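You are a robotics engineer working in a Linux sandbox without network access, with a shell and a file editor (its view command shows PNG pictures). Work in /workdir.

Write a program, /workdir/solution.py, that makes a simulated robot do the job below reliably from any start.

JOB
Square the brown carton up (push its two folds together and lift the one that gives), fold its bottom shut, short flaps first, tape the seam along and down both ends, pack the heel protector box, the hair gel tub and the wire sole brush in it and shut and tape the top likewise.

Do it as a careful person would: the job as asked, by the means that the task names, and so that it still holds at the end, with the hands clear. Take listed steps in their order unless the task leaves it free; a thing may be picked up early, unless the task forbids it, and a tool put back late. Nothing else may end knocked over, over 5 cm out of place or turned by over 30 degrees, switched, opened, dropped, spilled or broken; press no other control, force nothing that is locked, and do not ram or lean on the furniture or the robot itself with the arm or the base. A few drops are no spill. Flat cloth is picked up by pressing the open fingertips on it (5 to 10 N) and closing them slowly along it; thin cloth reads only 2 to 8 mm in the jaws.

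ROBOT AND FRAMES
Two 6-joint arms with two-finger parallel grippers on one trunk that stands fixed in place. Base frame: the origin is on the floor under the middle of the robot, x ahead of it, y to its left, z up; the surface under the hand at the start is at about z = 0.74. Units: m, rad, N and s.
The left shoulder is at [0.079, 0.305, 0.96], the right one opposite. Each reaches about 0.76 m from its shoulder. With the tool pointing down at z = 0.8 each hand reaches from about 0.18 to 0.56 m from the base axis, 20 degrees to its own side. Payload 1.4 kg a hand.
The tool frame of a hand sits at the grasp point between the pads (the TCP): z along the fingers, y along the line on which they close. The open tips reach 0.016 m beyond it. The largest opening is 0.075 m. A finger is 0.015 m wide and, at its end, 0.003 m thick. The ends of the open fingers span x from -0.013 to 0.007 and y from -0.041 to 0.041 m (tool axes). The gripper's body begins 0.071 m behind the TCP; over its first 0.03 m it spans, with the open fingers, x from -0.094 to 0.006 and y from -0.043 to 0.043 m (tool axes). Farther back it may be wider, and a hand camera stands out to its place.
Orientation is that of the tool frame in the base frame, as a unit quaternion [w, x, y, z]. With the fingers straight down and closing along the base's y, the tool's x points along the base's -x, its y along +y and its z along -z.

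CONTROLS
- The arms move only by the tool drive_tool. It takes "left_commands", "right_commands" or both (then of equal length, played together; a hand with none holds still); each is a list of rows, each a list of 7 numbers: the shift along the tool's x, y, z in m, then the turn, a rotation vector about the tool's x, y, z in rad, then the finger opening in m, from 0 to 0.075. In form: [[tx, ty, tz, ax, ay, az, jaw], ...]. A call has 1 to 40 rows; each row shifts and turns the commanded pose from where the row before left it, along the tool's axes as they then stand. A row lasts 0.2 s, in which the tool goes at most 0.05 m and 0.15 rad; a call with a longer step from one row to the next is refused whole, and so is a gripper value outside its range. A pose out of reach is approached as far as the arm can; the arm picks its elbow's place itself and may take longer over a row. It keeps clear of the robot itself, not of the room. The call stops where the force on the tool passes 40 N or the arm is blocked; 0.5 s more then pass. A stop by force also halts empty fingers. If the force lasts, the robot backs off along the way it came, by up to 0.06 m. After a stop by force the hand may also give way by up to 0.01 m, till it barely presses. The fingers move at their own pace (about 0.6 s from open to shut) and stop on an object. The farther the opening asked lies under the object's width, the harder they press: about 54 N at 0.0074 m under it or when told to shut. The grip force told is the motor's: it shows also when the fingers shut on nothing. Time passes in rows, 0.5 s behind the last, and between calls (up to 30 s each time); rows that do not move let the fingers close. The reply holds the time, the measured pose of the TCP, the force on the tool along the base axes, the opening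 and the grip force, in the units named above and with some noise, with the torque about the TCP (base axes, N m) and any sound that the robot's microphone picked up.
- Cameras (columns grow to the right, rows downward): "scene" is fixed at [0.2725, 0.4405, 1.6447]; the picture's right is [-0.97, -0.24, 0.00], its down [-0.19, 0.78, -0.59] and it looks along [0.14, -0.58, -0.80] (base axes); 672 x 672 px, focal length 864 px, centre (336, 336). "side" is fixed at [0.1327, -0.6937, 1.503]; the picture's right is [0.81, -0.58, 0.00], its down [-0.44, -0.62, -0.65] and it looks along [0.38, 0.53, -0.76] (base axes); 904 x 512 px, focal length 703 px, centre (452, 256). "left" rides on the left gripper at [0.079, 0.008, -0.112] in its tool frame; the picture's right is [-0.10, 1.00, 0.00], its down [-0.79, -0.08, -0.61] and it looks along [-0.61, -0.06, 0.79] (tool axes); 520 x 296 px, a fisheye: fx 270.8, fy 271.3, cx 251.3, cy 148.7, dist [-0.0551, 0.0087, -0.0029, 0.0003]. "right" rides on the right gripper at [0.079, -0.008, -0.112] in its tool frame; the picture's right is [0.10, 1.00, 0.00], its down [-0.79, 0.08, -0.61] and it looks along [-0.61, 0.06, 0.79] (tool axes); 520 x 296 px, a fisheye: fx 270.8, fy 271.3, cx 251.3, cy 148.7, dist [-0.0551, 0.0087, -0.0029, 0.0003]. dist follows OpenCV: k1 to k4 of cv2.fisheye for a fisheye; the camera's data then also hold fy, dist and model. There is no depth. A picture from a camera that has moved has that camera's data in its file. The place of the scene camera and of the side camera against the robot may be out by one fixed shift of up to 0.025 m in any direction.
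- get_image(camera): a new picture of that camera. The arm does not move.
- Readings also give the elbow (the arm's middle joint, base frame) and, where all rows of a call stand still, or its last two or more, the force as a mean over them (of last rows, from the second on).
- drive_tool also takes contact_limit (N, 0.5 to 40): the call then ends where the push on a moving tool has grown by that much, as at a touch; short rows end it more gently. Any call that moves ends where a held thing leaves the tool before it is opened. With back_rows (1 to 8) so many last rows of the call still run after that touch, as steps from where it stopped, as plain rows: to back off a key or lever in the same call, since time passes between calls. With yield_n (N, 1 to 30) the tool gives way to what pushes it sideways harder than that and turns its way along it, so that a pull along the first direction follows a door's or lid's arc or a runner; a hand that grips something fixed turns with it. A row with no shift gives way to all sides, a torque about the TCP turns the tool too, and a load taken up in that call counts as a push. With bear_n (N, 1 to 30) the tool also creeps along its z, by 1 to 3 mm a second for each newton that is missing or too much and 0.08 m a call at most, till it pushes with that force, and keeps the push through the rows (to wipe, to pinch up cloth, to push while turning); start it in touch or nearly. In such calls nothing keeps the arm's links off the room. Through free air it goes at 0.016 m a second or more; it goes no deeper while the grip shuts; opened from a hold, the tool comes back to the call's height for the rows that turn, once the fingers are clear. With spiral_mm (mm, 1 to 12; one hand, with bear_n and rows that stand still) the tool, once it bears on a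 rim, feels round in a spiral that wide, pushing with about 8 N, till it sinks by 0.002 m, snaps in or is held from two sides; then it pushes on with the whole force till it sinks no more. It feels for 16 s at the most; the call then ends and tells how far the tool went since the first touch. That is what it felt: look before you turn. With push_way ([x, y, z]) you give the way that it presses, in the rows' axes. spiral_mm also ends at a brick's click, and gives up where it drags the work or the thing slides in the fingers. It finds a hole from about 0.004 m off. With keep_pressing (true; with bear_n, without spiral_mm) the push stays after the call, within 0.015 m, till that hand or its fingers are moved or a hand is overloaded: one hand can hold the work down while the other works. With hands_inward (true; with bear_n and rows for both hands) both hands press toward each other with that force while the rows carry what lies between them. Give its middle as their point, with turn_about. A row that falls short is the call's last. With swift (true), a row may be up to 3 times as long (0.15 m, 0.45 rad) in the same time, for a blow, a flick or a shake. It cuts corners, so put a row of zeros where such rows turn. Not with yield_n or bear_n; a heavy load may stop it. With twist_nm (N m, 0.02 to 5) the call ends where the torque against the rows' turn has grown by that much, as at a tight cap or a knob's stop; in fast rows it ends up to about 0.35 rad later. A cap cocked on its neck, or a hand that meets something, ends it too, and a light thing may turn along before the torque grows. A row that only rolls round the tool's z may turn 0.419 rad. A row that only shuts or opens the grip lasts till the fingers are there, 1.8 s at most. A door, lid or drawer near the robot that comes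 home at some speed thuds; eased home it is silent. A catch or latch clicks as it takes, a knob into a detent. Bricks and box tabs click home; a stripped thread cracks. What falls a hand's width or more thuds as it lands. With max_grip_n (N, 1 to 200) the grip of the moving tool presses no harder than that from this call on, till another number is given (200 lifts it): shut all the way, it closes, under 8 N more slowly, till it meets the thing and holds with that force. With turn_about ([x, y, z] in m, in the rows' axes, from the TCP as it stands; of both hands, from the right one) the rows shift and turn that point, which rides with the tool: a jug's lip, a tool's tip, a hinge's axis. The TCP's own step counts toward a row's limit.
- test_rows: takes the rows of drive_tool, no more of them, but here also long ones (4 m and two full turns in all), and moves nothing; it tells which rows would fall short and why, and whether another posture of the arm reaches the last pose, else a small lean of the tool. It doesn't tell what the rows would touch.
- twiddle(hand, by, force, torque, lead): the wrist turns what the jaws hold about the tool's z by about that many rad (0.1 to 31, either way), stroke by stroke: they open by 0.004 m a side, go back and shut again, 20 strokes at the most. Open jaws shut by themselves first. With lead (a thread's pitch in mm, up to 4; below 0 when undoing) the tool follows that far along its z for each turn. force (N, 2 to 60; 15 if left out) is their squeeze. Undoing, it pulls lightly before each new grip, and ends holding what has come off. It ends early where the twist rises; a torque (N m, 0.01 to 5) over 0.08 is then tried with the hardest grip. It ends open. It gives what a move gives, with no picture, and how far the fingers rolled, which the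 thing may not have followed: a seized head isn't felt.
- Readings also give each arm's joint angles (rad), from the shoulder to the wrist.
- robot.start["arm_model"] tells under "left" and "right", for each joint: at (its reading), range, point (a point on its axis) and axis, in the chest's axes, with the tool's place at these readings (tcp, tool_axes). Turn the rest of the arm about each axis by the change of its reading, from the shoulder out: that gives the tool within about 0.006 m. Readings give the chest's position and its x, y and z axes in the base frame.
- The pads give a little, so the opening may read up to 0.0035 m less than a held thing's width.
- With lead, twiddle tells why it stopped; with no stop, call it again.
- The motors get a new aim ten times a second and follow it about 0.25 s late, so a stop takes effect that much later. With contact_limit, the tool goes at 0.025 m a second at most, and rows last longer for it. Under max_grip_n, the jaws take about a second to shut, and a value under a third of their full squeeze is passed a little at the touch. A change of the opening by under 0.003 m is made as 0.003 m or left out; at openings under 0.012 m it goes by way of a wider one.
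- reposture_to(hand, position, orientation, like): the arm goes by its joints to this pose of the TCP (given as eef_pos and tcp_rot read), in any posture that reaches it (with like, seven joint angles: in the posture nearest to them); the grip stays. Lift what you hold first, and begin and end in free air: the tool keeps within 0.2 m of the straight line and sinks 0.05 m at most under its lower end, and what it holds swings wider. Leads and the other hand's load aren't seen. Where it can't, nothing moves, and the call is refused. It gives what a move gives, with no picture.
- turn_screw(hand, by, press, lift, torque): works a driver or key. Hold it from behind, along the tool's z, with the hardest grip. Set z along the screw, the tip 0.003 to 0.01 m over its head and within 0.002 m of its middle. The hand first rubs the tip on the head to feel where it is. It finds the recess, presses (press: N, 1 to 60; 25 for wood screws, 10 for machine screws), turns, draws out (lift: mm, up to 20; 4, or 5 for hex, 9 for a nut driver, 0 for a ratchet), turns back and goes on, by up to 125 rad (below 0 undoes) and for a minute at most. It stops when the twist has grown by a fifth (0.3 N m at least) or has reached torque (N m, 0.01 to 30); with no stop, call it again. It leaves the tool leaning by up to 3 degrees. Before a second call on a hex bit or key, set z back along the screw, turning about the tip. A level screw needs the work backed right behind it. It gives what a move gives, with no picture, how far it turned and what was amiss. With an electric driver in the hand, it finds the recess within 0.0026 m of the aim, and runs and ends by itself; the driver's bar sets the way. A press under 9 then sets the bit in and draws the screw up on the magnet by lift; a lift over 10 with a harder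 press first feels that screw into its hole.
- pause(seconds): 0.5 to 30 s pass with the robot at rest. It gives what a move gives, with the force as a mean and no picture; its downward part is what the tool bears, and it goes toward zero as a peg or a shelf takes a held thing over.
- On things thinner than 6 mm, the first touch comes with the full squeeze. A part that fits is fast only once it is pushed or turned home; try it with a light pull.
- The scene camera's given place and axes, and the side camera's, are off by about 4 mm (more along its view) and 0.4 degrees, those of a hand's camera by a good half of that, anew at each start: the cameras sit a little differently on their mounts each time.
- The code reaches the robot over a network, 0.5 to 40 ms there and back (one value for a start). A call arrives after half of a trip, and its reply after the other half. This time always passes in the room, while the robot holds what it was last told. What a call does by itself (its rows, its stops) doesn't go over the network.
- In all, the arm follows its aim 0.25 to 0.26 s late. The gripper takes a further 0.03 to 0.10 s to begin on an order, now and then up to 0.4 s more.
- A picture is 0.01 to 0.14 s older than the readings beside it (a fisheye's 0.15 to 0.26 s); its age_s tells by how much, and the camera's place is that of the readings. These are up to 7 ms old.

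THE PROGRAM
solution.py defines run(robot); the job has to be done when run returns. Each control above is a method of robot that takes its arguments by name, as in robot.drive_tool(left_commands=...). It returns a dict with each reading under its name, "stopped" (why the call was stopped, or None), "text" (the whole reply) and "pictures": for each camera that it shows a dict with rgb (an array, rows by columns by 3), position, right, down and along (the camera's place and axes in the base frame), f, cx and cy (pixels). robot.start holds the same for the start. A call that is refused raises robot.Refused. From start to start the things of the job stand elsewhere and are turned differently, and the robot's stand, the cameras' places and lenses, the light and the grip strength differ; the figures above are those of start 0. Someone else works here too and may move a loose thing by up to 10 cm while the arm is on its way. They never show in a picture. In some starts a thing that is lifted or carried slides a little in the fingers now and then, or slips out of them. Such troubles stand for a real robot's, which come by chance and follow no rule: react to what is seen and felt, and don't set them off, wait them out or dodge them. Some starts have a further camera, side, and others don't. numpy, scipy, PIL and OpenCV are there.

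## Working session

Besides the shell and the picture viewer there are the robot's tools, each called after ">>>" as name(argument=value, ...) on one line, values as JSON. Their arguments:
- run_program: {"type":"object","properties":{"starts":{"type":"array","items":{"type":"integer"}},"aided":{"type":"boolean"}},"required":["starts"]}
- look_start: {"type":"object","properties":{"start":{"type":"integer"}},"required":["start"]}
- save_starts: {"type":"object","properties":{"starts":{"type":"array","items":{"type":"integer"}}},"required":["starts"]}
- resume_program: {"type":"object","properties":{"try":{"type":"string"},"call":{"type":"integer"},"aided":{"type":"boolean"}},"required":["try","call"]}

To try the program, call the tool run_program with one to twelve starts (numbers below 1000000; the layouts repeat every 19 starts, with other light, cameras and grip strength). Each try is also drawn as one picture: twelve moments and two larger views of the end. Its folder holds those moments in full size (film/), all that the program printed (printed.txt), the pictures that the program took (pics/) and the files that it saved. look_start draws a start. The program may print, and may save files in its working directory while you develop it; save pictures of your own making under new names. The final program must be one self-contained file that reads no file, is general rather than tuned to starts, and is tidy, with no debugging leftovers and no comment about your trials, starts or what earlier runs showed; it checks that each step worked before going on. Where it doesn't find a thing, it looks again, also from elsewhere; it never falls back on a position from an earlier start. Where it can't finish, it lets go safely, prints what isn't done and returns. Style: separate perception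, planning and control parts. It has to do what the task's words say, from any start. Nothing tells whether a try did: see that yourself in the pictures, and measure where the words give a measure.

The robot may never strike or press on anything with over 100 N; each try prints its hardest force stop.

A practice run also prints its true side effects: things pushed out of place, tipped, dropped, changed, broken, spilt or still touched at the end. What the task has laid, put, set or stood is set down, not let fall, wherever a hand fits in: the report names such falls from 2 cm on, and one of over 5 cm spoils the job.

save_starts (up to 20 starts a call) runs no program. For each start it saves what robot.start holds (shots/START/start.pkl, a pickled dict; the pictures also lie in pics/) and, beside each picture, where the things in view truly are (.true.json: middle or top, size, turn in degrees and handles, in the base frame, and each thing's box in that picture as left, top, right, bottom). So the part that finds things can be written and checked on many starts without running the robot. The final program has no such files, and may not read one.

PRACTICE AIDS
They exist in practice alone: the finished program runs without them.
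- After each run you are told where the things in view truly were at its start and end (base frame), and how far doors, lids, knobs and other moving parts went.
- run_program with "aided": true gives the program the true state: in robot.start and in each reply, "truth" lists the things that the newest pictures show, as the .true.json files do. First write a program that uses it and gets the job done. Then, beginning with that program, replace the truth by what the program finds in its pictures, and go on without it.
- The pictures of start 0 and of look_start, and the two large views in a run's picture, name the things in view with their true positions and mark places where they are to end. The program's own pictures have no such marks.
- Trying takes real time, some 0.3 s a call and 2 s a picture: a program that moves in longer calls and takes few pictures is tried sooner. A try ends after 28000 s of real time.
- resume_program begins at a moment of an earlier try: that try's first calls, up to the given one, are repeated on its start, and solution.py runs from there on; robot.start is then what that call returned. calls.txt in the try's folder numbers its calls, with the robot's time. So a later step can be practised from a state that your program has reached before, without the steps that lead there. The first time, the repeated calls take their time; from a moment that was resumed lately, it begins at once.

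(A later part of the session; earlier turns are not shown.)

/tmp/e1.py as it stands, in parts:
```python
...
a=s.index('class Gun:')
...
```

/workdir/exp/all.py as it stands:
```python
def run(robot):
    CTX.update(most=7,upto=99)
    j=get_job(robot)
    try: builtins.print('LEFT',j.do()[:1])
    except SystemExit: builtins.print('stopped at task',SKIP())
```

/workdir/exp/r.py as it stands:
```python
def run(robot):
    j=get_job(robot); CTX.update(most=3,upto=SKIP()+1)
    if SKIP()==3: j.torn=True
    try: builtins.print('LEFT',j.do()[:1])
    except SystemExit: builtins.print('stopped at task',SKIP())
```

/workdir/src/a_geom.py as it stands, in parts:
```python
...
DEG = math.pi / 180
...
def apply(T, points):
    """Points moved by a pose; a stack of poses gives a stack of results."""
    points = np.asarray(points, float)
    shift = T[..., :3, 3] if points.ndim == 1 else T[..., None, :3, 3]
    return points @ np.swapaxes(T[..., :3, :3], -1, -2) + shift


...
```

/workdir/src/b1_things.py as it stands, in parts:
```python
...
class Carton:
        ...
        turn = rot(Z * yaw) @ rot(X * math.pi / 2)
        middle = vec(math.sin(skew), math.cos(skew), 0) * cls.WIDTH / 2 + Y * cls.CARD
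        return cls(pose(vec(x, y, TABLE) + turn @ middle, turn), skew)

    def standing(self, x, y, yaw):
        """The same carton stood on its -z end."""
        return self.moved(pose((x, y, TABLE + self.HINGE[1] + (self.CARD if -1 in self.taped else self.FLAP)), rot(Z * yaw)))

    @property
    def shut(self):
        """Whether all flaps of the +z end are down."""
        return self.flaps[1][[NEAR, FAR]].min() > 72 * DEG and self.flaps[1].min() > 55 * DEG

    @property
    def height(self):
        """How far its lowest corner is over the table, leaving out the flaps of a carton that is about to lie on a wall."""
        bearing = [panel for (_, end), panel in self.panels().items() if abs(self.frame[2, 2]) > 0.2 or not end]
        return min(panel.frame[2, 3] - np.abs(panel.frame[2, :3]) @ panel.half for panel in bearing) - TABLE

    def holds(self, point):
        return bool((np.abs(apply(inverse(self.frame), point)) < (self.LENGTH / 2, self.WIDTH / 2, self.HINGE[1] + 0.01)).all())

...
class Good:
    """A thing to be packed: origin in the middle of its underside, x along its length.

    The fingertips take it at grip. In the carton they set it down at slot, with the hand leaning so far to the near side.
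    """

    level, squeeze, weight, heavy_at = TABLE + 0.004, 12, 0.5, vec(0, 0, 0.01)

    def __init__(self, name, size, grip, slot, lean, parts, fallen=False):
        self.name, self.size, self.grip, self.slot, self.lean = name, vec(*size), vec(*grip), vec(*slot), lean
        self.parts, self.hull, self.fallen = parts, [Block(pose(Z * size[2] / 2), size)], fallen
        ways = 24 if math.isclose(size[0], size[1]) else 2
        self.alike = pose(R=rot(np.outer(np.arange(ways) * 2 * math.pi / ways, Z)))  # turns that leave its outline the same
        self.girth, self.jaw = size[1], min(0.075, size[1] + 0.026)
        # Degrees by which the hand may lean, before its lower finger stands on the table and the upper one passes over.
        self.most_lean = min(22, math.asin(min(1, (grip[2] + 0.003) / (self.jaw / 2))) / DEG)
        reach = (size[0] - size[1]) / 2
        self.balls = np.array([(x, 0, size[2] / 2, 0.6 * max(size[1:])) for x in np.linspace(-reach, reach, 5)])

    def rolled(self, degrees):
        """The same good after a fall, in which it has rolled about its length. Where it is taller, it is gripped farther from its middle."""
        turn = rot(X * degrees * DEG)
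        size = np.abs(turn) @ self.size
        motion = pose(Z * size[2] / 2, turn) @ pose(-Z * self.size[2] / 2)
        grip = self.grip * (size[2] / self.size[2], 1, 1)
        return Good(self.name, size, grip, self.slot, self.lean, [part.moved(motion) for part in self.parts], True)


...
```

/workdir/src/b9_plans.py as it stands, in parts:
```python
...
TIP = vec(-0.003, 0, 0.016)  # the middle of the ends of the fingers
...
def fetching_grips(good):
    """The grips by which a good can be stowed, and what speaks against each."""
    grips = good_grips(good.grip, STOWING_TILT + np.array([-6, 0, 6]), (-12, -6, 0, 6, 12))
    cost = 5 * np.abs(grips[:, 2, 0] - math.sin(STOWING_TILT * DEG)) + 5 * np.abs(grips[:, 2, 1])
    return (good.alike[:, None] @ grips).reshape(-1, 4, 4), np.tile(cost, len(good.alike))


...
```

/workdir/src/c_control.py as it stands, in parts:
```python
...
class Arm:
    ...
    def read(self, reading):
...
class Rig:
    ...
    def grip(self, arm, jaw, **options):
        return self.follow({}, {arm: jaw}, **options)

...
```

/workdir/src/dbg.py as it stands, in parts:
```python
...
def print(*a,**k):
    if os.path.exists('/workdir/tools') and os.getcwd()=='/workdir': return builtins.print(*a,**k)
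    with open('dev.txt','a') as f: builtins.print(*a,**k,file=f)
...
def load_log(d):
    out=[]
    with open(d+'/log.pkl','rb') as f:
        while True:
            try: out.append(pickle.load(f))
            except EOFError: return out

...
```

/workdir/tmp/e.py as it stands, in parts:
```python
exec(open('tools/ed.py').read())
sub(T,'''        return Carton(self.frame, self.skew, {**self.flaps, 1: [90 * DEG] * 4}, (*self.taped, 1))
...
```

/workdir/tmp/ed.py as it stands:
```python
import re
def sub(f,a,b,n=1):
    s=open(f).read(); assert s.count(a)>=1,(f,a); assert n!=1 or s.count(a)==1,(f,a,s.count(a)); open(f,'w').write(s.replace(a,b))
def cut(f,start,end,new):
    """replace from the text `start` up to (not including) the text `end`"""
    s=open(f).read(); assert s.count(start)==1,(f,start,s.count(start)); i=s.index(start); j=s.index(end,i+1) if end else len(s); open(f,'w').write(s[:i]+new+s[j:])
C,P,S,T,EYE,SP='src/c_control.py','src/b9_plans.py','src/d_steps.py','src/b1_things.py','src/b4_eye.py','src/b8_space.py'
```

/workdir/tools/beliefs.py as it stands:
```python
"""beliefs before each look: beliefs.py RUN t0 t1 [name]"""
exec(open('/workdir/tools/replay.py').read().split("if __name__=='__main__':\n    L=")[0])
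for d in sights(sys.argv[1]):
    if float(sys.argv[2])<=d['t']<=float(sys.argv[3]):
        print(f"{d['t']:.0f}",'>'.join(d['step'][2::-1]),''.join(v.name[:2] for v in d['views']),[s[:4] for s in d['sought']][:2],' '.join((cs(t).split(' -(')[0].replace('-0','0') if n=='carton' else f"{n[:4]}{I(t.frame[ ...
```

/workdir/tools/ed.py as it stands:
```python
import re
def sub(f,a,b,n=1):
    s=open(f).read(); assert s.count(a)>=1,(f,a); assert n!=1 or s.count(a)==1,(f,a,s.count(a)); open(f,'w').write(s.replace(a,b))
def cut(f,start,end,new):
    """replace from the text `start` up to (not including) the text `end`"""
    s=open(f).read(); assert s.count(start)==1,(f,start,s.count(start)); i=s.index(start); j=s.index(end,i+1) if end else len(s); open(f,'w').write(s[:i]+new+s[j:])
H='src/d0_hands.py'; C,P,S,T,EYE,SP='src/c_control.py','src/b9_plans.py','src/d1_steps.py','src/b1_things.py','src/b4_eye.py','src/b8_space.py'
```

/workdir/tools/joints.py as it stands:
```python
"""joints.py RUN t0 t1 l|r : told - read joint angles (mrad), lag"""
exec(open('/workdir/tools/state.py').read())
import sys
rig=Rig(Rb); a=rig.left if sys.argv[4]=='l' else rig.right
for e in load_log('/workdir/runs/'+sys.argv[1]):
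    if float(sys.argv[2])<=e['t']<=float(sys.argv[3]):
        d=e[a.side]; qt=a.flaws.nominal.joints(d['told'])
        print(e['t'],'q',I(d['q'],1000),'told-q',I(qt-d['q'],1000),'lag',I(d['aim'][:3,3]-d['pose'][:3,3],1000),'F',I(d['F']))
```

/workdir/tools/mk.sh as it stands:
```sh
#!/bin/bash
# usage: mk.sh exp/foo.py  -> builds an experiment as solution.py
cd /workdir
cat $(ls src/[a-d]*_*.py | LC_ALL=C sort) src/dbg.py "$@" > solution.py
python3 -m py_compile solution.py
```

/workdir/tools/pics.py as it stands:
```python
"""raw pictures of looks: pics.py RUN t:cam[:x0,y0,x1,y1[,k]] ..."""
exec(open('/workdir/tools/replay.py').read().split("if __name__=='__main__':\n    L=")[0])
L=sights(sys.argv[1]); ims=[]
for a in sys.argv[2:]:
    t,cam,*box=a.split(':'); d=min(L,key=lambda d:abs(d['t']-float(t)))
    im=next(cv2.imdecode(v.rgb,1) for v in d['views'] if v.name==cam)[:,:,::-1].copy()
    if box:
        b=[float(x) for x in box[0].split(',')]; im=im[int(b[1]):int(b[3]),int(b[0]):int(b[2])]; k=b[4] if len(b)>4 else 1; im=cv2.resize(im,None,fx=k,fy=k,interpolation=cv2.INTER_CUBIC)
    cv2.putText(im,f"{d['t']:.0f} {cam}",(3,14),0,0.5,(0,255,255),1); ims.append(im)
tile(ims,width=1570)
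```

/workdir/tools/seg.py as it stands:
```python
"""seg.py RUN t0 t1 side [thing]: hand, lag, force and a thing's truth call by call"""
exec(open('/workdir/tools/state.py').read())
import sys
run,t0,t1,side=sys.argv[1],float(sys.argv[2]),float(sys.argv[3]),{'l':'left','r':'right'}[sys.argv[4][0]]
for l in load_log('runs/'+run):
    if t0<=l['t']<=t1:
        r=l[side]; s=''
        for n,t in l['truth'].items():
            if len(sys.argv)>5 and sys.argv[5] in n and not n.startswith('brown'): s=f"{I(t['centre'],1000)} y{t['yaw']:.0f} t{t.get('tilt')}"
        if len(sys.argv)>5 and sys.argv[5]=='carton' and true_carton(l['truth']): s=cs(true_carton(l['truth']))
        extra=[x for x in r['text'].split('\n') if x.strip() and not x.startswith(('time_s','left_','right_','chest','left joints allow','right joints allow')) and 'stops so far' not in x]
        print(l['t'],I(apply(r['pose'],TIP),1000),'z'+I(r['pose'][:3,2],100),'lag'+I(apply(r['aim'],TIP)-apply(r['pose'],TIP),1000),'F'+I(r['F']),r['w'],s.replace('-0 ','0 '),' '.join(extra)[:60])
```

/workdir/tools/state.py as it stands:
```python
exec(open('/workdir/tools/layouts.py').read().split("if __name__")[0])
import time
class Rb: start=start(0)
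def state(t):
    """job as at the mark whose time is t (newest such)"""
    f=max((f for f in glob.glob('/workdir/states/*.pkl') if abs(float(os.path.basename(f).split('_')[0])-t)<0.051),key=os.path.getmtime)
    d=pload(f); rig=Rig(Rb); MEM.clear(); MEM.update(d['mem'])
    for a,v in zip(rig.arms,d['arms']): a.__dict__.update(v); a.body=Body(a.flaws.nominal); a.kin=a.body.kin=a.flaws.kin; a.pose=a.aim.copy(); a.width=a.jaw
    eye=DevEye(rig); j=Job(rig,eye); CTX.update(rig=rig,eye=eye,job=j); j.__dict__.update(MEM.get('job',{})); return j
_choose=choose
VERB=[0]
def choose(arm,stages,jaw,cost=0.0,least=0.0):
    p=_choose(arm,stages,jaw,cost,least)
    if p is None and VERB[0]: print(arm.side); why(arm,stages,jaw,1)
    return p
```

>>> resume_program(try="113_start96", call=352, aided=true)

```text
start 96: the program ran to its end; ended at 580 s after 131 calls; force stops 0; side effects: none; picture: runs/115_start96/film.png
truly, at the start (base frame, m): brown carton middle [0.39, -0.066, 0.742], turned -110.0 degrees; heel protector box middle [0.443, 0.249, 0.764], turned 46.0 degrees; brown carton inside top [0.351, -0.052, 0.808], turned -110.0 degrees; hair gel tub middle [0.344, 0.259, 0.766], turned 43.0 degrees; wire sole brush middle [0.319, 0.343, 0.761], turned 40.0 degrees; brown carton front bottom flap middle [0.314, -0.039, 0.742], turned to 0.0 degrees (shut 90.0, open 0.0); brown carton left bottom flap middle [0.329, -0.007, 0.748], turned to 0.0 degrees (shut 90.0, open 0.0); goods board middle [0.375, 0.284, 0.744], turned 43.0 degrees; brown carton back bottom flap middle [0.27, -0.161, 0.75], turned to 0.0 degrees (shut 90.0, open 0.0); brown carton left wall middle [0.402, -0.033, 0.748], turned to 2.0 degrees (shut 90.0, open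 0.0); brown carton right bottom flap middle [0.261, -0.195, 0.744], turned to -0.0 degrees (shut 90.0, open 0.0); brown carton back wall middle [0.346, -0.189, 0.75], turned to 178.0 degrees (shut 90.0, open 0.0); brown carton right wall middle [0.334, -0.222, 0.744], turned to 2.0 degrees (shut 90.0, open 0.0); brown carton left top flap middle [0.475, -0.06, 0.748], turned to 0.0 degrees (shut 90.0, open 0.0); brown carton front top flap middle [0.467, -0.094, 0.742], turned to 0.0 degrees (shut 90.0, open 0.0); brown carton back top flap middle [0.423, -0.216, 0.75], turned to 0.0 degrees (shut 90.0, open 0.0)
truly, at the end (base frame, m): brown carton middle [0.397, -0.272, 0.854], turned -49.0 degrees; heel protector box middle [0.443, 0.249, 0.764], turned 46.0 degrees; brown carton inside top [0.447, -0.228, 0.896], turned -49.0 degrees; hair gel tub middle [0.344, 0.259, 0.766], turned 43.0 degrees; wire sole brush middle [0.319, 0.343, 0.761], turned 40.0 degrees; red tape gun middle [0.409, -0.664, 0.769], turned 26.0 degrees; brown carton front bottom flap middle [0.422, -0.25, 0.902], turned to 90.1 degrees (shut 90.0, open 0.0); brown carton right bottom flap middle [0.493, -0.28, 0.898], turned to 89.7 degrees (shut 90.0, open 0.0); brown carton left bottom flap middle [0.403, -0.177, 0.898], turned to 89.8 degrees (shut 90.0, open 0.0); brown carton left wall middle [0.381, -0.151, 0.854], turned to 89.8 degrees (shut 90.0, open 0.0); brown carton right wall middle [0.514, -0.305, 0.854], turned to 89.8 degrees (shut 90.0, open 0.0); brown carton front top flap middle [0.397, -0.272, 0.773], turned to 0.6 degrees (shut 90.0, open 0.0); brown carton right top flap middle [0.514, -0.305, 0.777], turned to -0.1 degrees (shut 90.0, open 0.0); brown carton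 back bottom flap middle [0.473, -0.206, 0.902], turned to 90.0 degrees (shut 90.0, open 0.0); brown carton left top flap middle [0.381, -0.151, 0.777], turned to 0.0 degrees (shut 90.0, open 0.0); brown carton back wall middle [0.498, -0.185, 0.854], turned to 90.2 degrees (shut 90.0, open 0.0)
truly, parts that move: brown carton front bottom flap turns from 90 (shut) to 0 (open) degrees: 0 at the start, -0.7 to 90.4 on the way, 90.1 at the end; brown carton left bottom flap turns from 90 (shut) to 0 (open) degrees: 0 at the start, -23.4 to 158.5 on the way, 89.8 at the end; brown carton back bottom flap turns from 90 (shut) to 0 (open) degrees: 0 at the start, -19 to 90.4 on the way, 90 at the end; brown carton left wall turns from 90 (shut) to 0 (open) degrees: 2 at the start, 2 to 135 on the way, 89.8 at the end; brown carton right bottom flap turns from 90 (shut) to 0 (open) degrees: -0 at the start, -1.7 to 99 on the way, 89.7 at the end; brown carton back wall turns from 90 (shut) to 0 (open) degrees: 178 at the start, 45 to 178 on the way, 90.2 at the end; brown carton right wall turns from 90 (shut) to 0 (open) degrees: 2 at the start, 2 to 135 on the way, 89.8 at the end; brown carton left top flap turns from 90 (shut) to 0 (open) degrees: 0 at the start, 0 to 0 on the way, 0 at the end
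stopped at task 4
```

```bash
cd /workdir && cut -c1-200 runs/115_start96/dev.txt; sed -i 's/upto=SKIP()+1/upto=8/' exp/r.py; tools/mk.sh exp/r.py
```

```text
resume at [420.1      0.3321   0.2982   1.0373   0.3598  -0.7089   0.8352] nearest 0.00036055512754639
  EYE@421 C(-2 -2 5)4 sk0 (0 0 0 0)[0.56 756]
  EYE@435 C(-1 -3 2)2 sk0 (0 0 0 0)[0.53 1051]
tints [0.19, 0.15, 0.12, 0.1, 0.16]
  EYE@445 C(-2 -2 4)3 sk0 (0 0 0 0)[0.54 651]
  EYE@448 C(-1 -2 4)4 sk0 (0 0 0 0)[0.55 657]
took gun 0.0218
  EYE@459 C(-1 -4 3)2 sk0 (0 0 0 0)[0.54 756]
[clamp] c(438 -215 854) yaw-51  sk0 +(90 90 90 90)
  EYE@477 C(-3 -1 1)2 sk-2 (0 0 0 0)[0.36 571]
held ('(1 1 -4)', '(-0 3 -0)')
felt (-3 3 0)
felt (-0 -0 7)
felt (-0 -0 2)
  EYE@518 C(-1 -2 3)2 sk0 (0 0 0 0)[0.57 740]
felt (-5 7 0)
felt (-4 5 0)
  <snap>  EYE@564 C(-2 -2 4)3 sk0 (0 0 0 0)[0.55 664]
[taped] c(448 -229 854) yaw-49 z(0 1 100) sk0 +(90 0 0 0)
<t565.9 c469>   EYE@579 C(-2 -4 2)2 sk0 (0 0 0 0)[0.55 1007]
tints [0.18, 0.12, 0.14, 0.11, 0.15]
<t580.3 c483> Done: shutting and taping the bottom
```

>>> resume_program(try="113_start97", call=567, aided=true)

```text
start 97: the program ran to its end; ended at 759 s after 38 calls; force stops 0; side effects: none; picture: runs/116_start97/film.png
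truly, at the start (base frame, m): brown carton middle [0.501, -0.06, 0.742], turned -72.0 degrees; heel protector box middle [0.501, 0.189, 0.764], turned -93.0 degrees; brown carton inside top [0.461, -0.073, 0.808], turned -72.0 degrees; hair gel tub middle [0.582, 0.246, 0.766], turned -96.0 degrees; wire sole brush middle [0.656, 0.198, 0.761], turned -99.0 degrees; brown carton front bottom flap middle [0.424, -0.086, 0.742], turned to 0.0 degrees (shut 90.0, open 0.0); brown carton left bottom flap middle [0.417, -0.051, 0.748], turned to 0.0 degrees (shut 90.0, open 0.0); brown carton back bottom flap middle [0.464, -0.209, 0.75], turned to 0.0 degrees (shut 90.0, open 0.0); brown carton right bottom flap middle [0.479, -0.241, 0.744], turned to -0.0 degrees (shut 90.0, open 0.0); brown carton left wall middle [0.491, -0.027, 0.748], turned to 2.0 degrees (shut 90.0, open 0.0); goods board middle [0.575, 0.207, 0.744], turned -96.0 degrees; brown carton back wall middle [0.542, -0.184, 0.75], turned to 178.0 degrees (shut 90.0, open 0.0); brown carton right wall middle [0.553, -0.217, 0.744], turned to 2.0 degrees (shut 90.0, open 0.0); brown carton left top flap middle [0.564, -0.003, 0.748], turned to 0.0 degrees (shut 90.0, open 0.0); brown carton front top flap middle [0.579, -0.035, 0.742], turned to 0.0 degrees (shut 90.0, open 0.0); brown carton back top flap middle [0.619, -0.159, 0.75], turned to 0.0 degrees (shut 90.0, open 0.0)
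truly, at the end (base frame, m): brown carton middle [0.52, -0.197, 0.79], turned -55.0 degrees; heel protector box middle [0.452, -0.232, 0.762], turned -56.0 degrees; brown carton inside top [0.465, -0.235, 0.748], turned -55.0 degrees; hair gel tub middle [0.491, -0.294, 0.766], turned -165.0 degrees; wire sole brush middle [0.656, 0.198, 0.761], turned -99.0 degrees; brown carton back top flap middle [0.41, -0.273, 0.871], turned to 0.3 degrees (shut 90.0, open 0.0); brown carton left top flap middle [0.407, -0.152, 0.867], turned to 0.0 degrees (shut 90.0, open 0.0); brown carton front top flap middle [0.523, -0.195, 0.871], turned to -6.9 degrees (shut 90.0, open 0.0); brown carton right top flap middle [0.523, -0.32, 0.867], turned to -1.2 degrees (shut 90.0, open 0.0); brown carton back wall middle [0.41, -0.273, 0.79], turned to 90.2 degrees (shut 90.0, open 0.0); brown carton left wall middle [0.407, -0.151, 0.79], turned to 89.8 degrees (shut 90.0, open 0.0); brown carton right wall middle [0.522, -0.319, 0.79], turned to 89.8 degrees (shut 90.0, open 0.0); brown carton back bottom flap middle [0.437, -0.254, 0.742], turned to 89.9 degrees (shut 90.0, open 0.0); brown carton left bottom flap middle [0.426, -0.179, 0.746], turned to 89.7 degrees (shut 90.0, open 0.0); brown carton front bottom flap middle [0.492, -0.216, 0.742], turned to 90.0 degrees (shut 90.0, open 0.0); brown carton right bottom flap middle [0.504, -0.292, 0.746], turned to 89.7 degrees (shut 90.0, open 0.0)
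truly, parts that move: brown carton front bottom flap turns from 90 (shut) to 0 (open) degrees: 0 at the start, 0 to 90 on the way, 90 at the end; brown carton left bottom flap turns from 90 (shut) to 0 (open) degrees: 0 at the start, 0 to 89.7 on the way, 89.7 at the end; brown carton back bottom flap turns from 90 (shut) to 0 (open) degrees: 0 at the start, 0 to 89.9 on the way, 89.9 at the end; brown carton right bottom flap turns from 90 (shut) to 0 (open) degrees: -0 at the start, -0 to 89.7 on the way, 89.7 at the end; brown carton left wall turns from 90 (shut) to 0 (open) degrees: 2 at the start, 2 to 89.8 on the way, 89.8 at the end; brown carton back wall turns from 90 (shut) to 0 (open) degrees: 178 at the start, 90.2 to 178 on the way, 90.2 at the end; brown carton right wall turns from 90 (shut) to 0 (open) degrees: 2 at the start, 2 to 89.8 on the way, 89.8 at the end; brown carton left top flap turns from 90 (shut) to 0 (open) degrees: 0 at the start, 0 to 0 on the way, 0 at the end
stopped at task 7
```

```bash
cd /workdir && cut -c1-200 runs/116_start97/dev.txt; python3 tools/pics.py 116_start97 721:scene 721:side
```

```text
resume at [719.9      0.3326   0.2965   1.0321   0.4132  -0.2321   0.9842] nearest 0.00019999999999997797
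Done: packing the hair gel tub
A step did not work: 'Good' object has no attribute 'most_lean'
   @t720.9 pack>relay>plan>plan_relay 
BUG Traceback (most recent call last):
  File "solution.py", line 2465, in achieve
    step()
    ~~~~^^
  File "solution.py", line 2623, in in_place
    step()
    ~~~~^^
  File "solution.py", line 2980, in pack
    return self.relay(good)
           ~~~~~~~~~~^^^^^^
  File "solution.py", line 2926, in relay
    arm = next(filter(plan, self.rig.arms), None)
  File "solution.py", line 2924, in plan
    return plan_relay(giver, self.right, good, eye.frame(good.name), eye.board, eye.blocks(but=(good.name, "board")), self.carton)
  File "solution.py", line 1980, in plan_relay
    grips = good_grips(good.grip * Z, range(-40, 41, 10), np.linspace(-good.most_lean, good.most_lean, 5))
                                                                       ^^^^^^^^^^^^^^
AttributeError: 'Good' object has no attribute 'most_lean'

[again] c(465 -235 790) yaw-55  sk0 +(-1 -7 0 0)
<t735.1 c583> A step did not work: 'Good' object has no attribute 'most_lean'
   @t735.1 pack>relay>plan>plan_relay 
BUG Traceback (most recent call last):
  File "solution.py", line 2465, in achieve
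    step()
    ~~~~^^
  File "solution.py", line 2623, in in_place
    step()
    ~~~~^^
  File "solution.py", line 2980, in pack
    return self.relay(good)
           ~~~~~~~~~~^^^^^^
  File "solution.py", line 2926, in relay
    arm = next(filter(plan, self.rig.arms), None)
  File "solution.py", line 2924, in plan
    return plan_relay(giver, self.right, good, eye.frame(good.name), eye.board, eye.blocks(but=(good.name, "board")), self.carton)
  File "solution.py", line 1980, in plan_relay
    grips = good_grips(good.grip * Z, range(-40, 41, 10), np.linspace(-good.most_lean, good.most_lean, 5))
                                                                       ^^^^^^^^^^^^^^
AttributeError: 'Good' object has no attribute 'most_lean'

[again] c(465 -235 790) yaw-55  sk0 +(-1 -7 0 0)
<t747.5 c594> A step did not work: 'Good' object has no attribute 'most_lean'
   @t747.5 pack>relay>plan>plan_relay 
BUG Traceback (most recent call last):
  File "solution.py", line 2465, in achieve
    step()
    ~~~~^^
  File "solution.py", line 2623, in in_place
    step()
    ~~~~^^
  File "solution.py", line 2980, in pack
    return self.relay(good)
           ~~~~~~~~~~^^^^^^
  File "solution.py", line 2926, in relay
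    arm = next(filter(plan, self.rig.arms), None)
  File "solution.py", line 2924, in plan
    return plan_relay(giver, self.right, good, eye.frame(good.name), eye.board, eye.blocks(but=(good.name, "board")), self.carton)
  File "solution.py", line 1980, in plan_relay
    grips = good_grips(good.grip * Z, range(-40, 41, 10), np.linspace(-good.most_lean, good.most_lean, 5))
                                                                       ^^^^^^^^^^^^^^
AttributeError: 'Good' object has no attribute 'most_lean'

[again] c(465 -235 790) yaw-55  sk0 +(-1 -7 0 0)
<t759.4 c605> A step did not work: 'Good' object has no attribute 'most_lean'
   @t759.4 pack>relay>plan>plan_relay 
BUG Traceback (most recent call last):
  File "solution.py", line 2465, in achieve
    step()
    ~~~~^^
  File "solution.py", line 2623, in in_place
    step()
    ~~~~^^
  File "solution.py", line 2980, in pack
    return self.relay(good)
           ~~~~~~~~~~^^^^^^
  File "solution.py", line 2926, in relay
    arm = next(filter(plan, self.rig.arms), None)
  File "solution.py", line 2924, in plan
    return plan_relay(giver, self.right, good, eye.frame(good.name), eye.board, eye.blocks(but=(good.name, "board")), self.carton)
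  File "solution.py", line 1980, in plan_relay
    grips = good_grips(good.grip * Z, range(-40, 41, 10), np.linspace(-good.most_lean, good.most_lean, 5))
                                                                       ^^^^^^^^^^^^^^
AttributeError: 'Good' object has no attribute 'most_lean'
```

View /workdir/tmp/a.png

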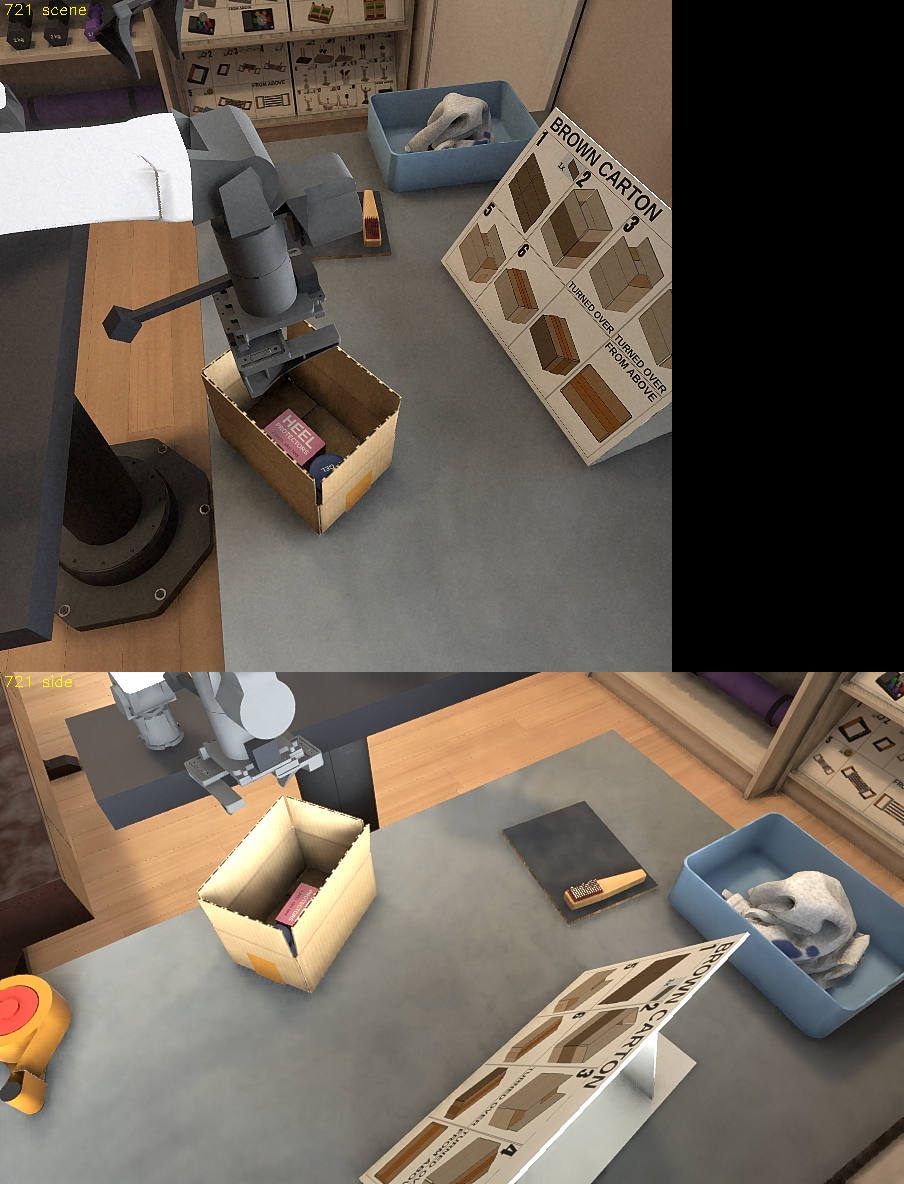

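```bash
cd /workdir && python3 - <<'EOF'
exec(open('tools/ed.py').read())
cut(T,'        # Degrees by which the hand may lean','        reach = (size[0]','')
sub(T,'''    def rolled(self, degrees):''','''    @property
    def most_lean(self):
        """Degrees by which the hand may lean, before its lower finger stands on the table and the upper one passes over."""
        return min(22, math.asin(min(1, (self.grip[2] + 0.003) / (self.jaw / 2))) / DEG)

    def rolled(self, degrees):''')
EOF
tools/mk.sh exp/r.py
```

```text
(no output)
```

>>> resume_program(try="113_start97", call=567, aided=true)

```text
start 97: the program ran to its end; ended at 820 s after 95 calls; force stops 0; side effects: none; picture: runs/117_start97/film.png
truly, at the start (base frame, m): brown carton middle [0.501, -0.06, 0.742], turned -72.0 degrees; heel protector box middle [0.501, 0.189, 0.764], turned -93.0 degrees; brown carton inside top [0.461, -0.073, 0.808], turned -72.0 degrees; hair gel tub middle [0.582, 0.246, 0.766], turned -96.0 degrees; wire sole brush middle [0.656, 0.198, 0.761], turned -99.0 degrees; brown carton front bottom flap middle [0.424, -0.086, 0.742], turned to 0.0 degrees (shut 90.0, open 0.0); brown carton left bottom flap middle [0.417, -0.051, 0.748], turned to 0.0 degrees (shut 90.0, open 0.0); brown carton back bottom flap middle [0.464, -0.209, 0.75], turned to 0.0 degrees (shut 90.0, open 0.0); brown carton right bottom flap middle [0.479, -0.241, 0.744], turned to -0.0 degrees (shut 90.0, open 0.0); brown carton left wall middle [0.491, -0.027, 0.748], turned to 2.0 degrees (shut 90.0, open 0.0); goods board middle [0.575, 0.207, 0.744], turned -96.0 degrees; brown carton back wall middle [0.542, -0.184, 0.75], turned to 178.0 degrees (shut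 90.0, open 0.0); brown carton right wall middle [0.553, -0.217, 0.744], turned to 2.0 degrees (shut 90.0, open 0.0); brown carton left top flap middle [0.564, -0.003, 0.748], turned to 0.0 degrees (shut 90.0, open 0.0); brown carton front top flap middle [0.579, -0.035, 0.742], turned to 0.0 degrees (shut 90.0, open 0.0); brown carton back top flap middle [0.619, -0.159, 0.75], turned to 0.0 degrees (shut 90.0, open 0.0)
truly, at the end (base frame, m): brown carton middle [0.524, -0.196, 0.79], turned -57.0 degrees; heel protector box middle [0.447, -0.235, 0.762], turned -57.0 degrees; brown carton inside top [0.468, -0.232, 0.748], turned -57.0 degrees; hair gel tub middle [0.492, -0.293, 0.766], turned -166.0 degrees; wire sole brush middle [0.512, -0.222, 0.76], turned -53.0 degrees; brown carton back top flap middle [0.412, -0.268, 0.872], turned to 0.3 degrees (shut 90.0, open 0.0); brown carton left top flap middle [0.413, -0.146, 0.867], turned to 0.0 degrees (shut 90.0, open 0.0); brown carton front top flap middle [0.528, -0.194, 0.871], turned to -6.9 degrees (shut 90.0, open 0.0); brown carton right top flap middle [0.523, -0.319, 0.867], turned to -1.5 degrees (shut 90.0, open 0.0); brown carton back wall middle [0.412, -0.268, 0.79], turned to 90.2 degrees (shut 90.0, open 0.0); brown carton left wall middle [0.413, -0.147, 0.79], turned to 89.8 degrees (shut 90.0, open 0.0); brown carton right wall middle [0.523, -0.318, 0.79], turned to 89.8 degrees (shut 90.0, open 0.0); brown carton back bottom flap middle [0.44, -0.251, 0.742], turned to 89.9 degrees (shut 90.0, open 0.0); brown carton left bottom flap middle [0.431, -0.175, 0.746], turned to 89.6 degrees (shut 90.0, open 0.0); brown carton front bottom flap middle [0.496, -0.214, 0.742], turned to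 90.0 degrees (shut 90.0, open 0.0); brown carton right bottom flap middle [0.505, -0.29, 0.746], turned to 89.6 degrees (shut 90.0, open 0.0)
truly, parts that move: brown carton front bottom flap turns from 90 (shut) to 0 (open) degrees: 0 at the start, 0 to 90 on the way, 90 at the end; brown carton left bottom flap turns from 90 (shut) to 0 (open) degrees: 0 at the start, 0 to 89.7 on the way, 89.6 at the end; brown carton back bottom flap turns from 90 (shut) to 0 (open) degrees: 0 at the start, 0 to 89.9 on the way, 89.9 at the end; brown carton right bottom flap turns from 90 (shut) to 0 (open) degrees: -0 at the start, -0 to 89.7 on the way, 89.6 at the end; brown carton left wall turns from 90 (shut) to 0 (open) degrees: 2 at the start, 2 to 89.8 on the way, 89.8 at the end; brown carton back wall turns from 90 (shut) to 0 (open) degrees: 178 at the start, 90.2 to 178 on the way, 90.2 at the end; brown carton right wall turns from 90 (shut) to 0 (open) degrees: 2 at the start, 2 to 89.8 on the way, 89.8 at the end; brown carton left top flap turns from 90 (shut) to 0 (open) degrees: 0 at the start, 0 to 0 on the way, 0 at the end
stopped at task 8
```

```bash
cd /workdir && cut -c1-200 runs/117_start97/dev.txt; python3 tools/seg.py 117_start97 722 750 l wire | cut -c1-160
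```

```text
resume at [719.9      0.3326   0.2965   1.0321   0.4132  -0.2321   0.9842] nearest 0.00019999999999997797
Done: packing the hair gel tub
raked wire sole brush (597 203 748) -76.1125222918714
<t743.2 c589> took wire sole brush 0.0284
relayed wire sole brush (450 17 741)
<t769.1 c616> took wire sole brush 0.0296
  EYE@796 brush(4 2 -6)-2[0.32 174]
held None
release (35 43 -25) (-5 -3 -3)
   good ('(16 42 1)', 5, 0)
<t819.5 c662> Done: packing the wire sole brush
725.5 (340 289 1029) z(35 -44 -83) lag(-3 2 -0) F(1 0 -1) 0.0751 (656 198 761) y-99 t0 
728.6 (721 219 818) z(75 -13 -64) lag(1 -1 -2) F(-14 3 1) 0.0299 (656 198 761) y-99 t0 
729.9 (723 218 818) z(76 -13 -64) lag(-1 0 -2) F(-2 1 0) 0.027 (656 198 761) y-99 t0 
730.6 (723 218 816) z(76 -13 -64) lag(-1 0 -1) F(-3 0 1) 0.027 (656 198 761) y-99 t0 
734.3 (721 217 755) z(76 -13 -64) lag(1 1 1) F(-3 0 1) 0.027 (656 198 761) y-99 t0 
738.8 (641 228 806) z(75 -13 -65) lag(1 4 10) F(8 0 -2) 0.027 (596 200 761) y-76 t0 
740.4 (512 227 894) z(35 -6 -94) lag(-2 -1 5) F(-3 0 -1) 0.0748 (596 200 761) y-76 t0 
746.3 (585 220 819) z(18 -30 -94) lag(-1 4 -2) F(6 -1 1) 0.0557 (596 200 761) y-76 t0 
747.1 (585 225 816) z(18 -31 -93) lag(-1 -1 1) F(-10 1 -1) 0.0557 (596 200 761) y-76 t0 
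```

```bash
cd /workdir && sed -n '/Done: turning/,/Done: packing the wire/p' runs/113_start100/dev.txt | cut -c1-170; python3 - <<'EOF'
import cv2,numpy as np
ims=[cv2.imread(f'/workdir/runs/113_start{s}/film.png') for s in (99,100,103,104)]
ims=[im[600:] for im in ims]; h=min(i.shape[0] for i in ims)
cv2.imwrite('/workdir/tmp/a.png',np.vstack([cv2.resize(i[:h],None,fx=0.9,fy=0.9) for i in ims]))
EOF
```

```text
<t498.1 c425> Done: turning the carton over
took heel protector box 0.0524
A step did not work: stopped in row 1 (right hand): the held thing left the tool; the commanded pose is now the measured one
   @t517.4 pack>stow>reach>approach>travel>move>_logged>follow 
[again] ?
<t532.0 c455> <t542.0 c463> took heel protector box 0.0527
A step did not work: stopped in row 10 (right hand): the held thing left the tool; the commanded pose is now the measured one
   @t560.6 pack>stow>reach>approach>travel>move>_logged>follow 
[again] ?
<t574.3 c491> <t584.9 c499> took heel protector box 0.0494
held ('(3 -2 -0)', '(0 -1 0)')
release (-25 -10 -21) (-8 -1 -6)
   good ?
<t631.5 c542> Done: packing the heel protector box
took hair gel tub 0.054
held ('(1 -3 -2)', '(-1 1 -0)')
release (63 -17 -19) (0 1 -3)
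   good ?
<t685.5 c587> Done: packing the hair gel tub
took wire sole brush 0.0286
relayed wire sole brush (373 -42 740)
<t711.4 c613> took wire sole brush 0.0297
held ('(0 2 -7)', '(4 -7 1)')
release (36 44 -15) (-6 -2 -2)
   good ?
<t760.2 c657> Done: packing the wire sole brush
```

View /workdir/tmp/a.png

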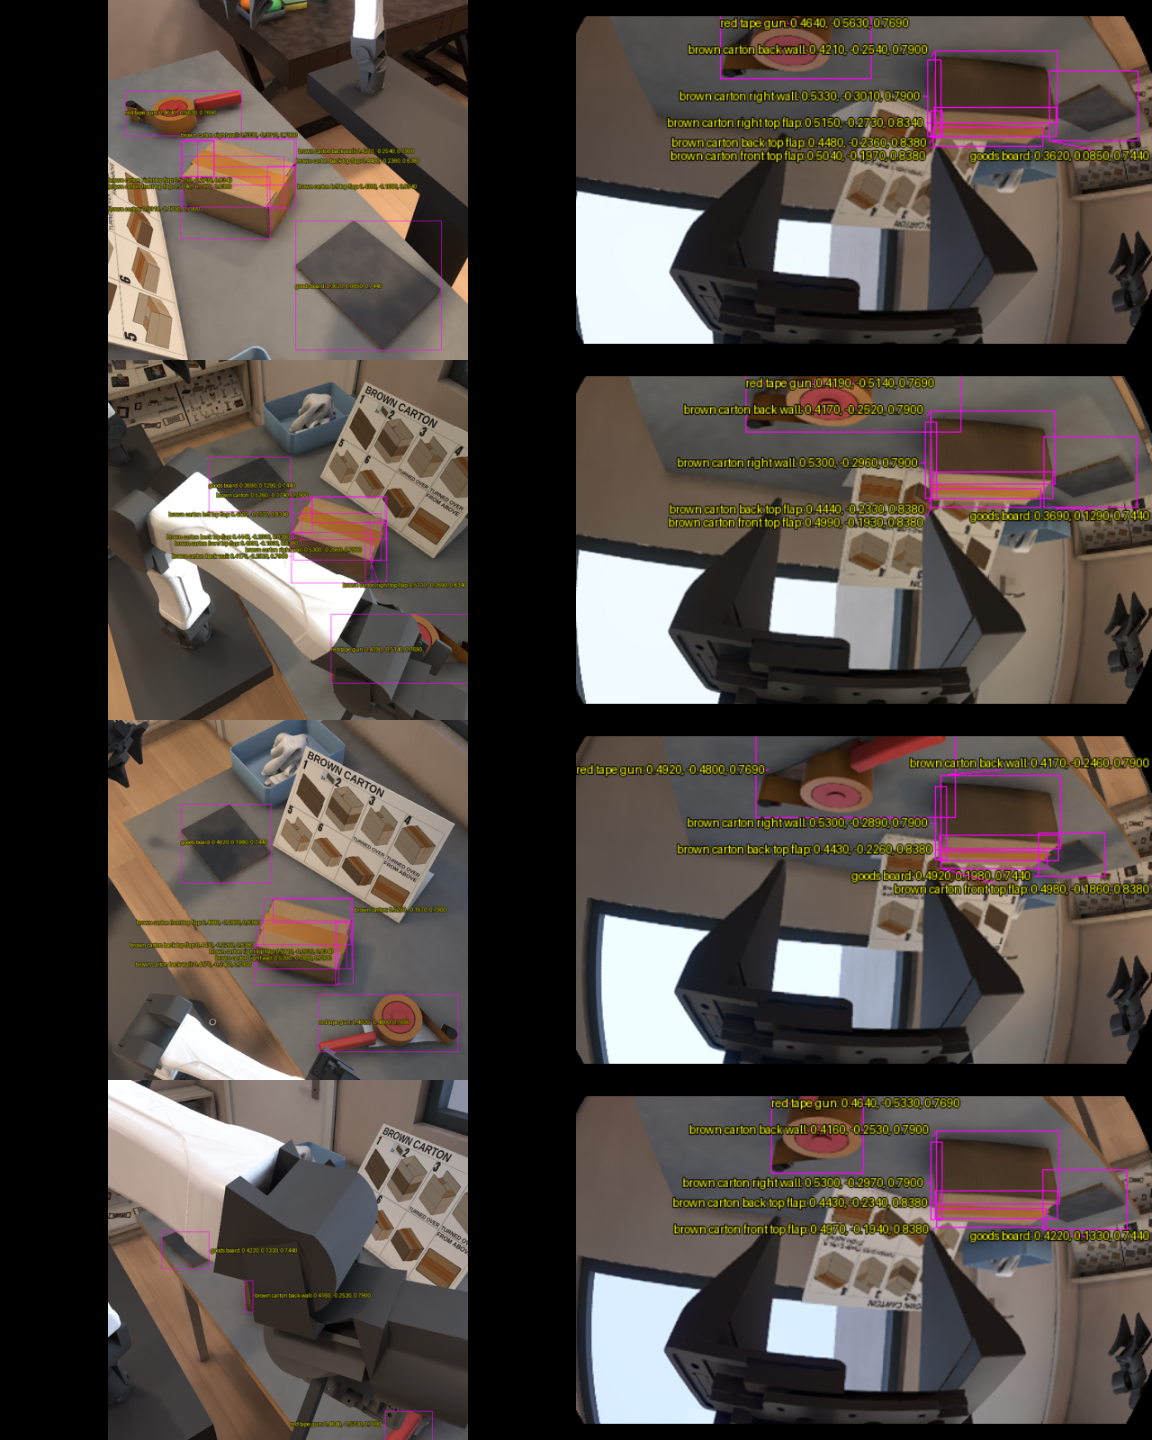

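```bash
cd /workdir && python3 tools/seg.py 113_start100 498 519 r | cut -c1-170; echo; python3 tools/seg.py 113_start100 542 562 r | cut -c1-170; echo;  python3 tools/seg.py 113_start100 585 603 r | cut -c1-170; python3 tools/beliefs.py 113_start100 490 600 heel | cut -c1-120; python3 tools/joints.py 113_start100 503 516 r | cut -c1-140;  python3 tools/pics.py 113_start100 509:right 553:right 594:right
```

```text
500.9 (290 -545 981) z(64 23 -73) lag(2 -0 -1) F(0 0 0) 0.0751  
506.0 (283 94 829) z(21 -10 -97) lag(2 1 6) F(4 13 -1) 0.0751  
506.7 (284 95 832) z(21 -9 -97) lag(1 0 2) F(3 9 -2) 0.0751  
507.5 (284 94 833) z(21 -9 -97) lag(1 0 2) F(-1 0 -0) 0.0751  
510.4 (301 92 773) z(22 -7 -97) lag(-1 -3 -7) F(1 3 1) 0.0751  
512.5 (299 89 766) z(22 -8 -97) lag(0 -0 -1) F(0 4 -1) 0.0751  
514.8 (300 88 765) z(22 -9 -97) lag(-0 1 1) F(-0 -0 -0) 0.0524  
516.0 (300 88 802) z(22 -9 -97) lag(-0 1 4) F(2 4 0) 0.051  

543.8 (292 -546 980) z(64 23 -74) lag(0 0 0) F(1 1 0) 0.0751  
548.8 (286 93 835) z(21 -8 -97) lag(1 0 -1) F(-3 -12 -2) 0.0751  
551.7 (301 90 769) z(21 -7 -97) lag(1 -2 -3) F(-2 -2 1) 0.0751  
553.7 (303 88 765) z(22 -8 -97) lag(-1 0 1) F(0 1 1) 0.0751  
555.9 (303 86 763) z(22 -8 -97) lag(-1 2 3) F(1 2 0) 0.0527  
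557.0 (303 85 799) z(22 -9 -97) lag(-1 3 7) F(1 2 -1) 0.0527  

587.1 (292 -545 979) z(64 23 -74) lag(0 -0 1) F(0 -2 0) 0.0751  
591.7 (374 -16 828) z(-7 -8 -99) lag(0 -1 0) F(4 3 2) 0.0751  
594.6 (370 -19 761) z(-6 -7 -100) lag(-0 -3 -3) F(0 -0 2) 0.0751  
598.6 (368 -23 756) z(-7 -8 -99) lag(1 1 2) F(-3 -2 0) 0.0751  
599.4 (370 -23 757) z(-6 -9 -99) lag(-1 -0 1) F(4 3 -0) 0.0751  
601.7 (370 -24 756) z(-7 -9 -99) lag(0 1 2) F(0 0 0) 0.0494  
602.8 (369 -24 794) z(-7 -9 -99) lag(1 2 4) F(-0 0 -1) 0.0494  
497 find>search>view scsileri ['cart'] heel(299 100 748)95
508 pack>take>reach scsiri [] heel(299 101 748)95
511 in_place>pack>take scsiri [] heel(299 100 748)95
530 find>search>view scsileri ['cart'] 
537 find_good>search>view scsileri ['heel'] 
550 pack>take>reach scsiri [] heel(301 100 748)98
553 in_place>pack>take scsiri [] heel(301 100 748)98
573 find>search>view scsileri ['cart'] 
580 find_good>search>view scsileri ['heel'] 
593 pack>take>reach scsiri [] heel(376 -13 740)-124
596 in_place>pack>take scsiri [] heel(376 -12 740)-124
506.0 q (1206 986 937 1213 1812 -536) told-q (-2 -13 0 0 1 -1) lag (2 1 5) F (4 13 -1)
506.7 q (1206 976 939 1211 1813 -536) told-q (-4 -14 -1 1 1 -3) lag (1 0 2) F (3 9 -2)
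507.5 q (1204 977 937 1213 1813 -538) told-q (-4 -17 -2 1 1 -0) lag (0 0 2) F (-1 0 -0)
510.4 q (1171 1035 1063 1002 1813 -569) told-q (-4 -0 6 -4 1 -3) lag (-1 -3 -7) F (1 3 1)
512.5 q (1173 1045 1073 995 1817 -569) told-q (-6 0 1 -2 -2 -4) lag (0 -0 -1) F (0 4 -1)
514.8 q (1171 1047 1077 990 1819 -571) told-q (-4 -2 -3 3 -4 -2) lag (-0 1 1) F (-0 -0 -0)
516.0 q (1171 998 1019 1100 1819 -572) told-q (-5 -9 -7 9 -0 -2) lag (-0 1 4) F (2 4 0)
```

View /workdir/tmp/a.png

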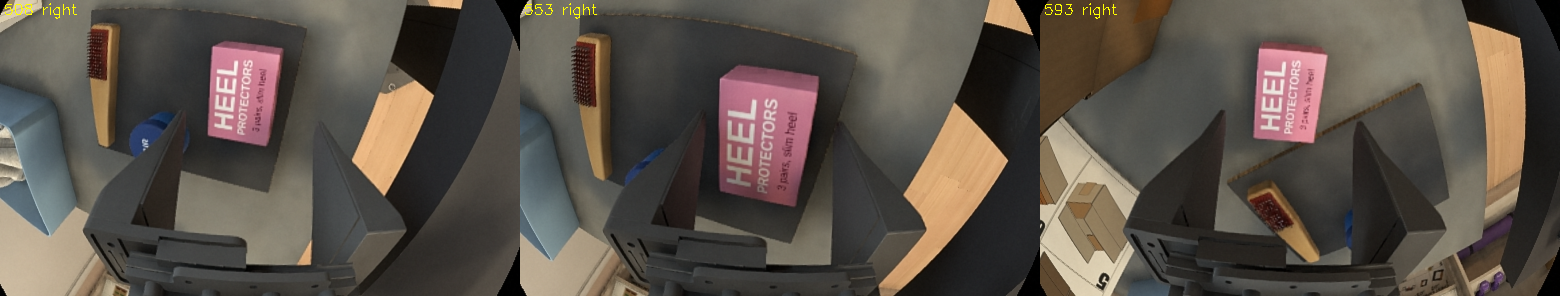

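```bash
cd /workdir && cat > tmp/grips.py <<'EOF'
exec(open('/workdir/tools/state.py').read())
rows=[]
for run in sorted(glob.glob('runs/*')):
    n=int(run.split('/')[1].split('_')[0])
    if n<70 or not os.path.exists(run+'/dev.txt'): continue
    try: L=load_log(run)
    except Exception as e: continue
    for side in ('left','right'):
        for i in range(1,len(L)-1):
            a,b=L[i-1][side],L[i][side]
            if a['w']>0.054 and 0.026<b['w']<a['w']-0.012 and apply(b['pose'],TIP)[2]<0.785 and b['pose'][2,2]<-0.7 and b['pose'][1,3]>-0.15:
                w=b['w']; ws=[]; slip=False
                for l in L[i+1:i+14]:
                    if 'left the tool' in l[side]['text'] and side in l[side]['text'].split('left the tool')[0][-40:]: slip=True; break
                    if l[side]['w']>w+0.008: break
                    ws.append(l[side]['w'])
                rows.append((round(w*1000,1),round(abs(math.degrees(math.asin(b['pose'][2,1])))),round(abs(math.degrees(math.asin(b['pose'][2,0])))),side[0],slip,round(min(ws or [0])*1000,1),run[5:],L[i]['t']))
for lo,hi,name in ((26,40,'brush'),(40,52.9,'box?'),(52.9,70,'tub?')):
    R=[r for r in rows if lo<=r[0]<hi]; print(name,len(R),'slips',sum(r[4] for r in R))
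    for r in sorted(R,key=lambda r:-r[1]):
        if r[1]>=8 or r[4]: print('  ',r)
EOF
time python3 tmp/grips.py
```

```text
brush 40 slips 0
   (28.8, 11, 6, 'r', False, 25.2, '112_start63', 628.8)
   (30.7, 10, 0, 'l', False, 29.5, '100_start29', 622.2)
box? 52 slips 0
   (52.5, 12, 6, 'r', False, 52.5, '100_start24', 475.2)
   (52.4, 12, 6, 'r', False, 0.0, '113_start100', 514.8)
   (52.7, 12, 6, 'r', False, 0.8, '113_start100', 555.9)
   (50.8, 10, 0, 'l', False, 50.8, '104_start34', 556.7)
   (51.5, 10, 0, 'l', False, 51.5, '104_start36', 524.6)
   (52.4, 10, 40, 'l', False, 52.4, '105_start50', 515.8)
tub? 28 slips 0
   (53.8, 12, 12, 'r', False, 53.8, '104_start34', 622.2)
   (54.5, 12, 12, 'r', False, 54.5, '105_start50', 587.0)
   (54.0, 12, 12, 'r', False, 54.0, '106_start41', 626.6)
   (54.0, 12, 11, 'r', False, 53.7, '113_start100', 648.1)
real	0m1.751s
user	0m1.843s
sys	0m0.069s
```

```bash
cd /workdir && python3 - <<'EOF'
exec(open('tools/ed.py').read())
sub(P,"(-12, -6, 0, 6, 12))","(-6, 0, 6))")
sub(T,"TABLE + 0.004, 12, 0.5,","TABLE + 0.004, 17, 0.5,")
EOF
tools/mk.sh exp/all.py; (timeout 200 python3 -u tools/dry.py 2 | tail -4 | cut -c1-200) & (timeout 200 python3 -u tools/dry.py 5 | tail -4 | cut -c1-200); wait; tools/mk.sh exp/all.py
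```

```text
5 (0 0 0) (0 0 0) [relay wire][] 378 calls 643 s; cpu 20 {'d': -0.023, 'at': 'search>view>park>travel', 'ball': 'left(595 32 907 18)', 't': 307}
2 (0 0 0) (0 0 0) [relay heel][relay hair][relay wire][relay wire][] 404 calls 698 s; cpu 21 
```

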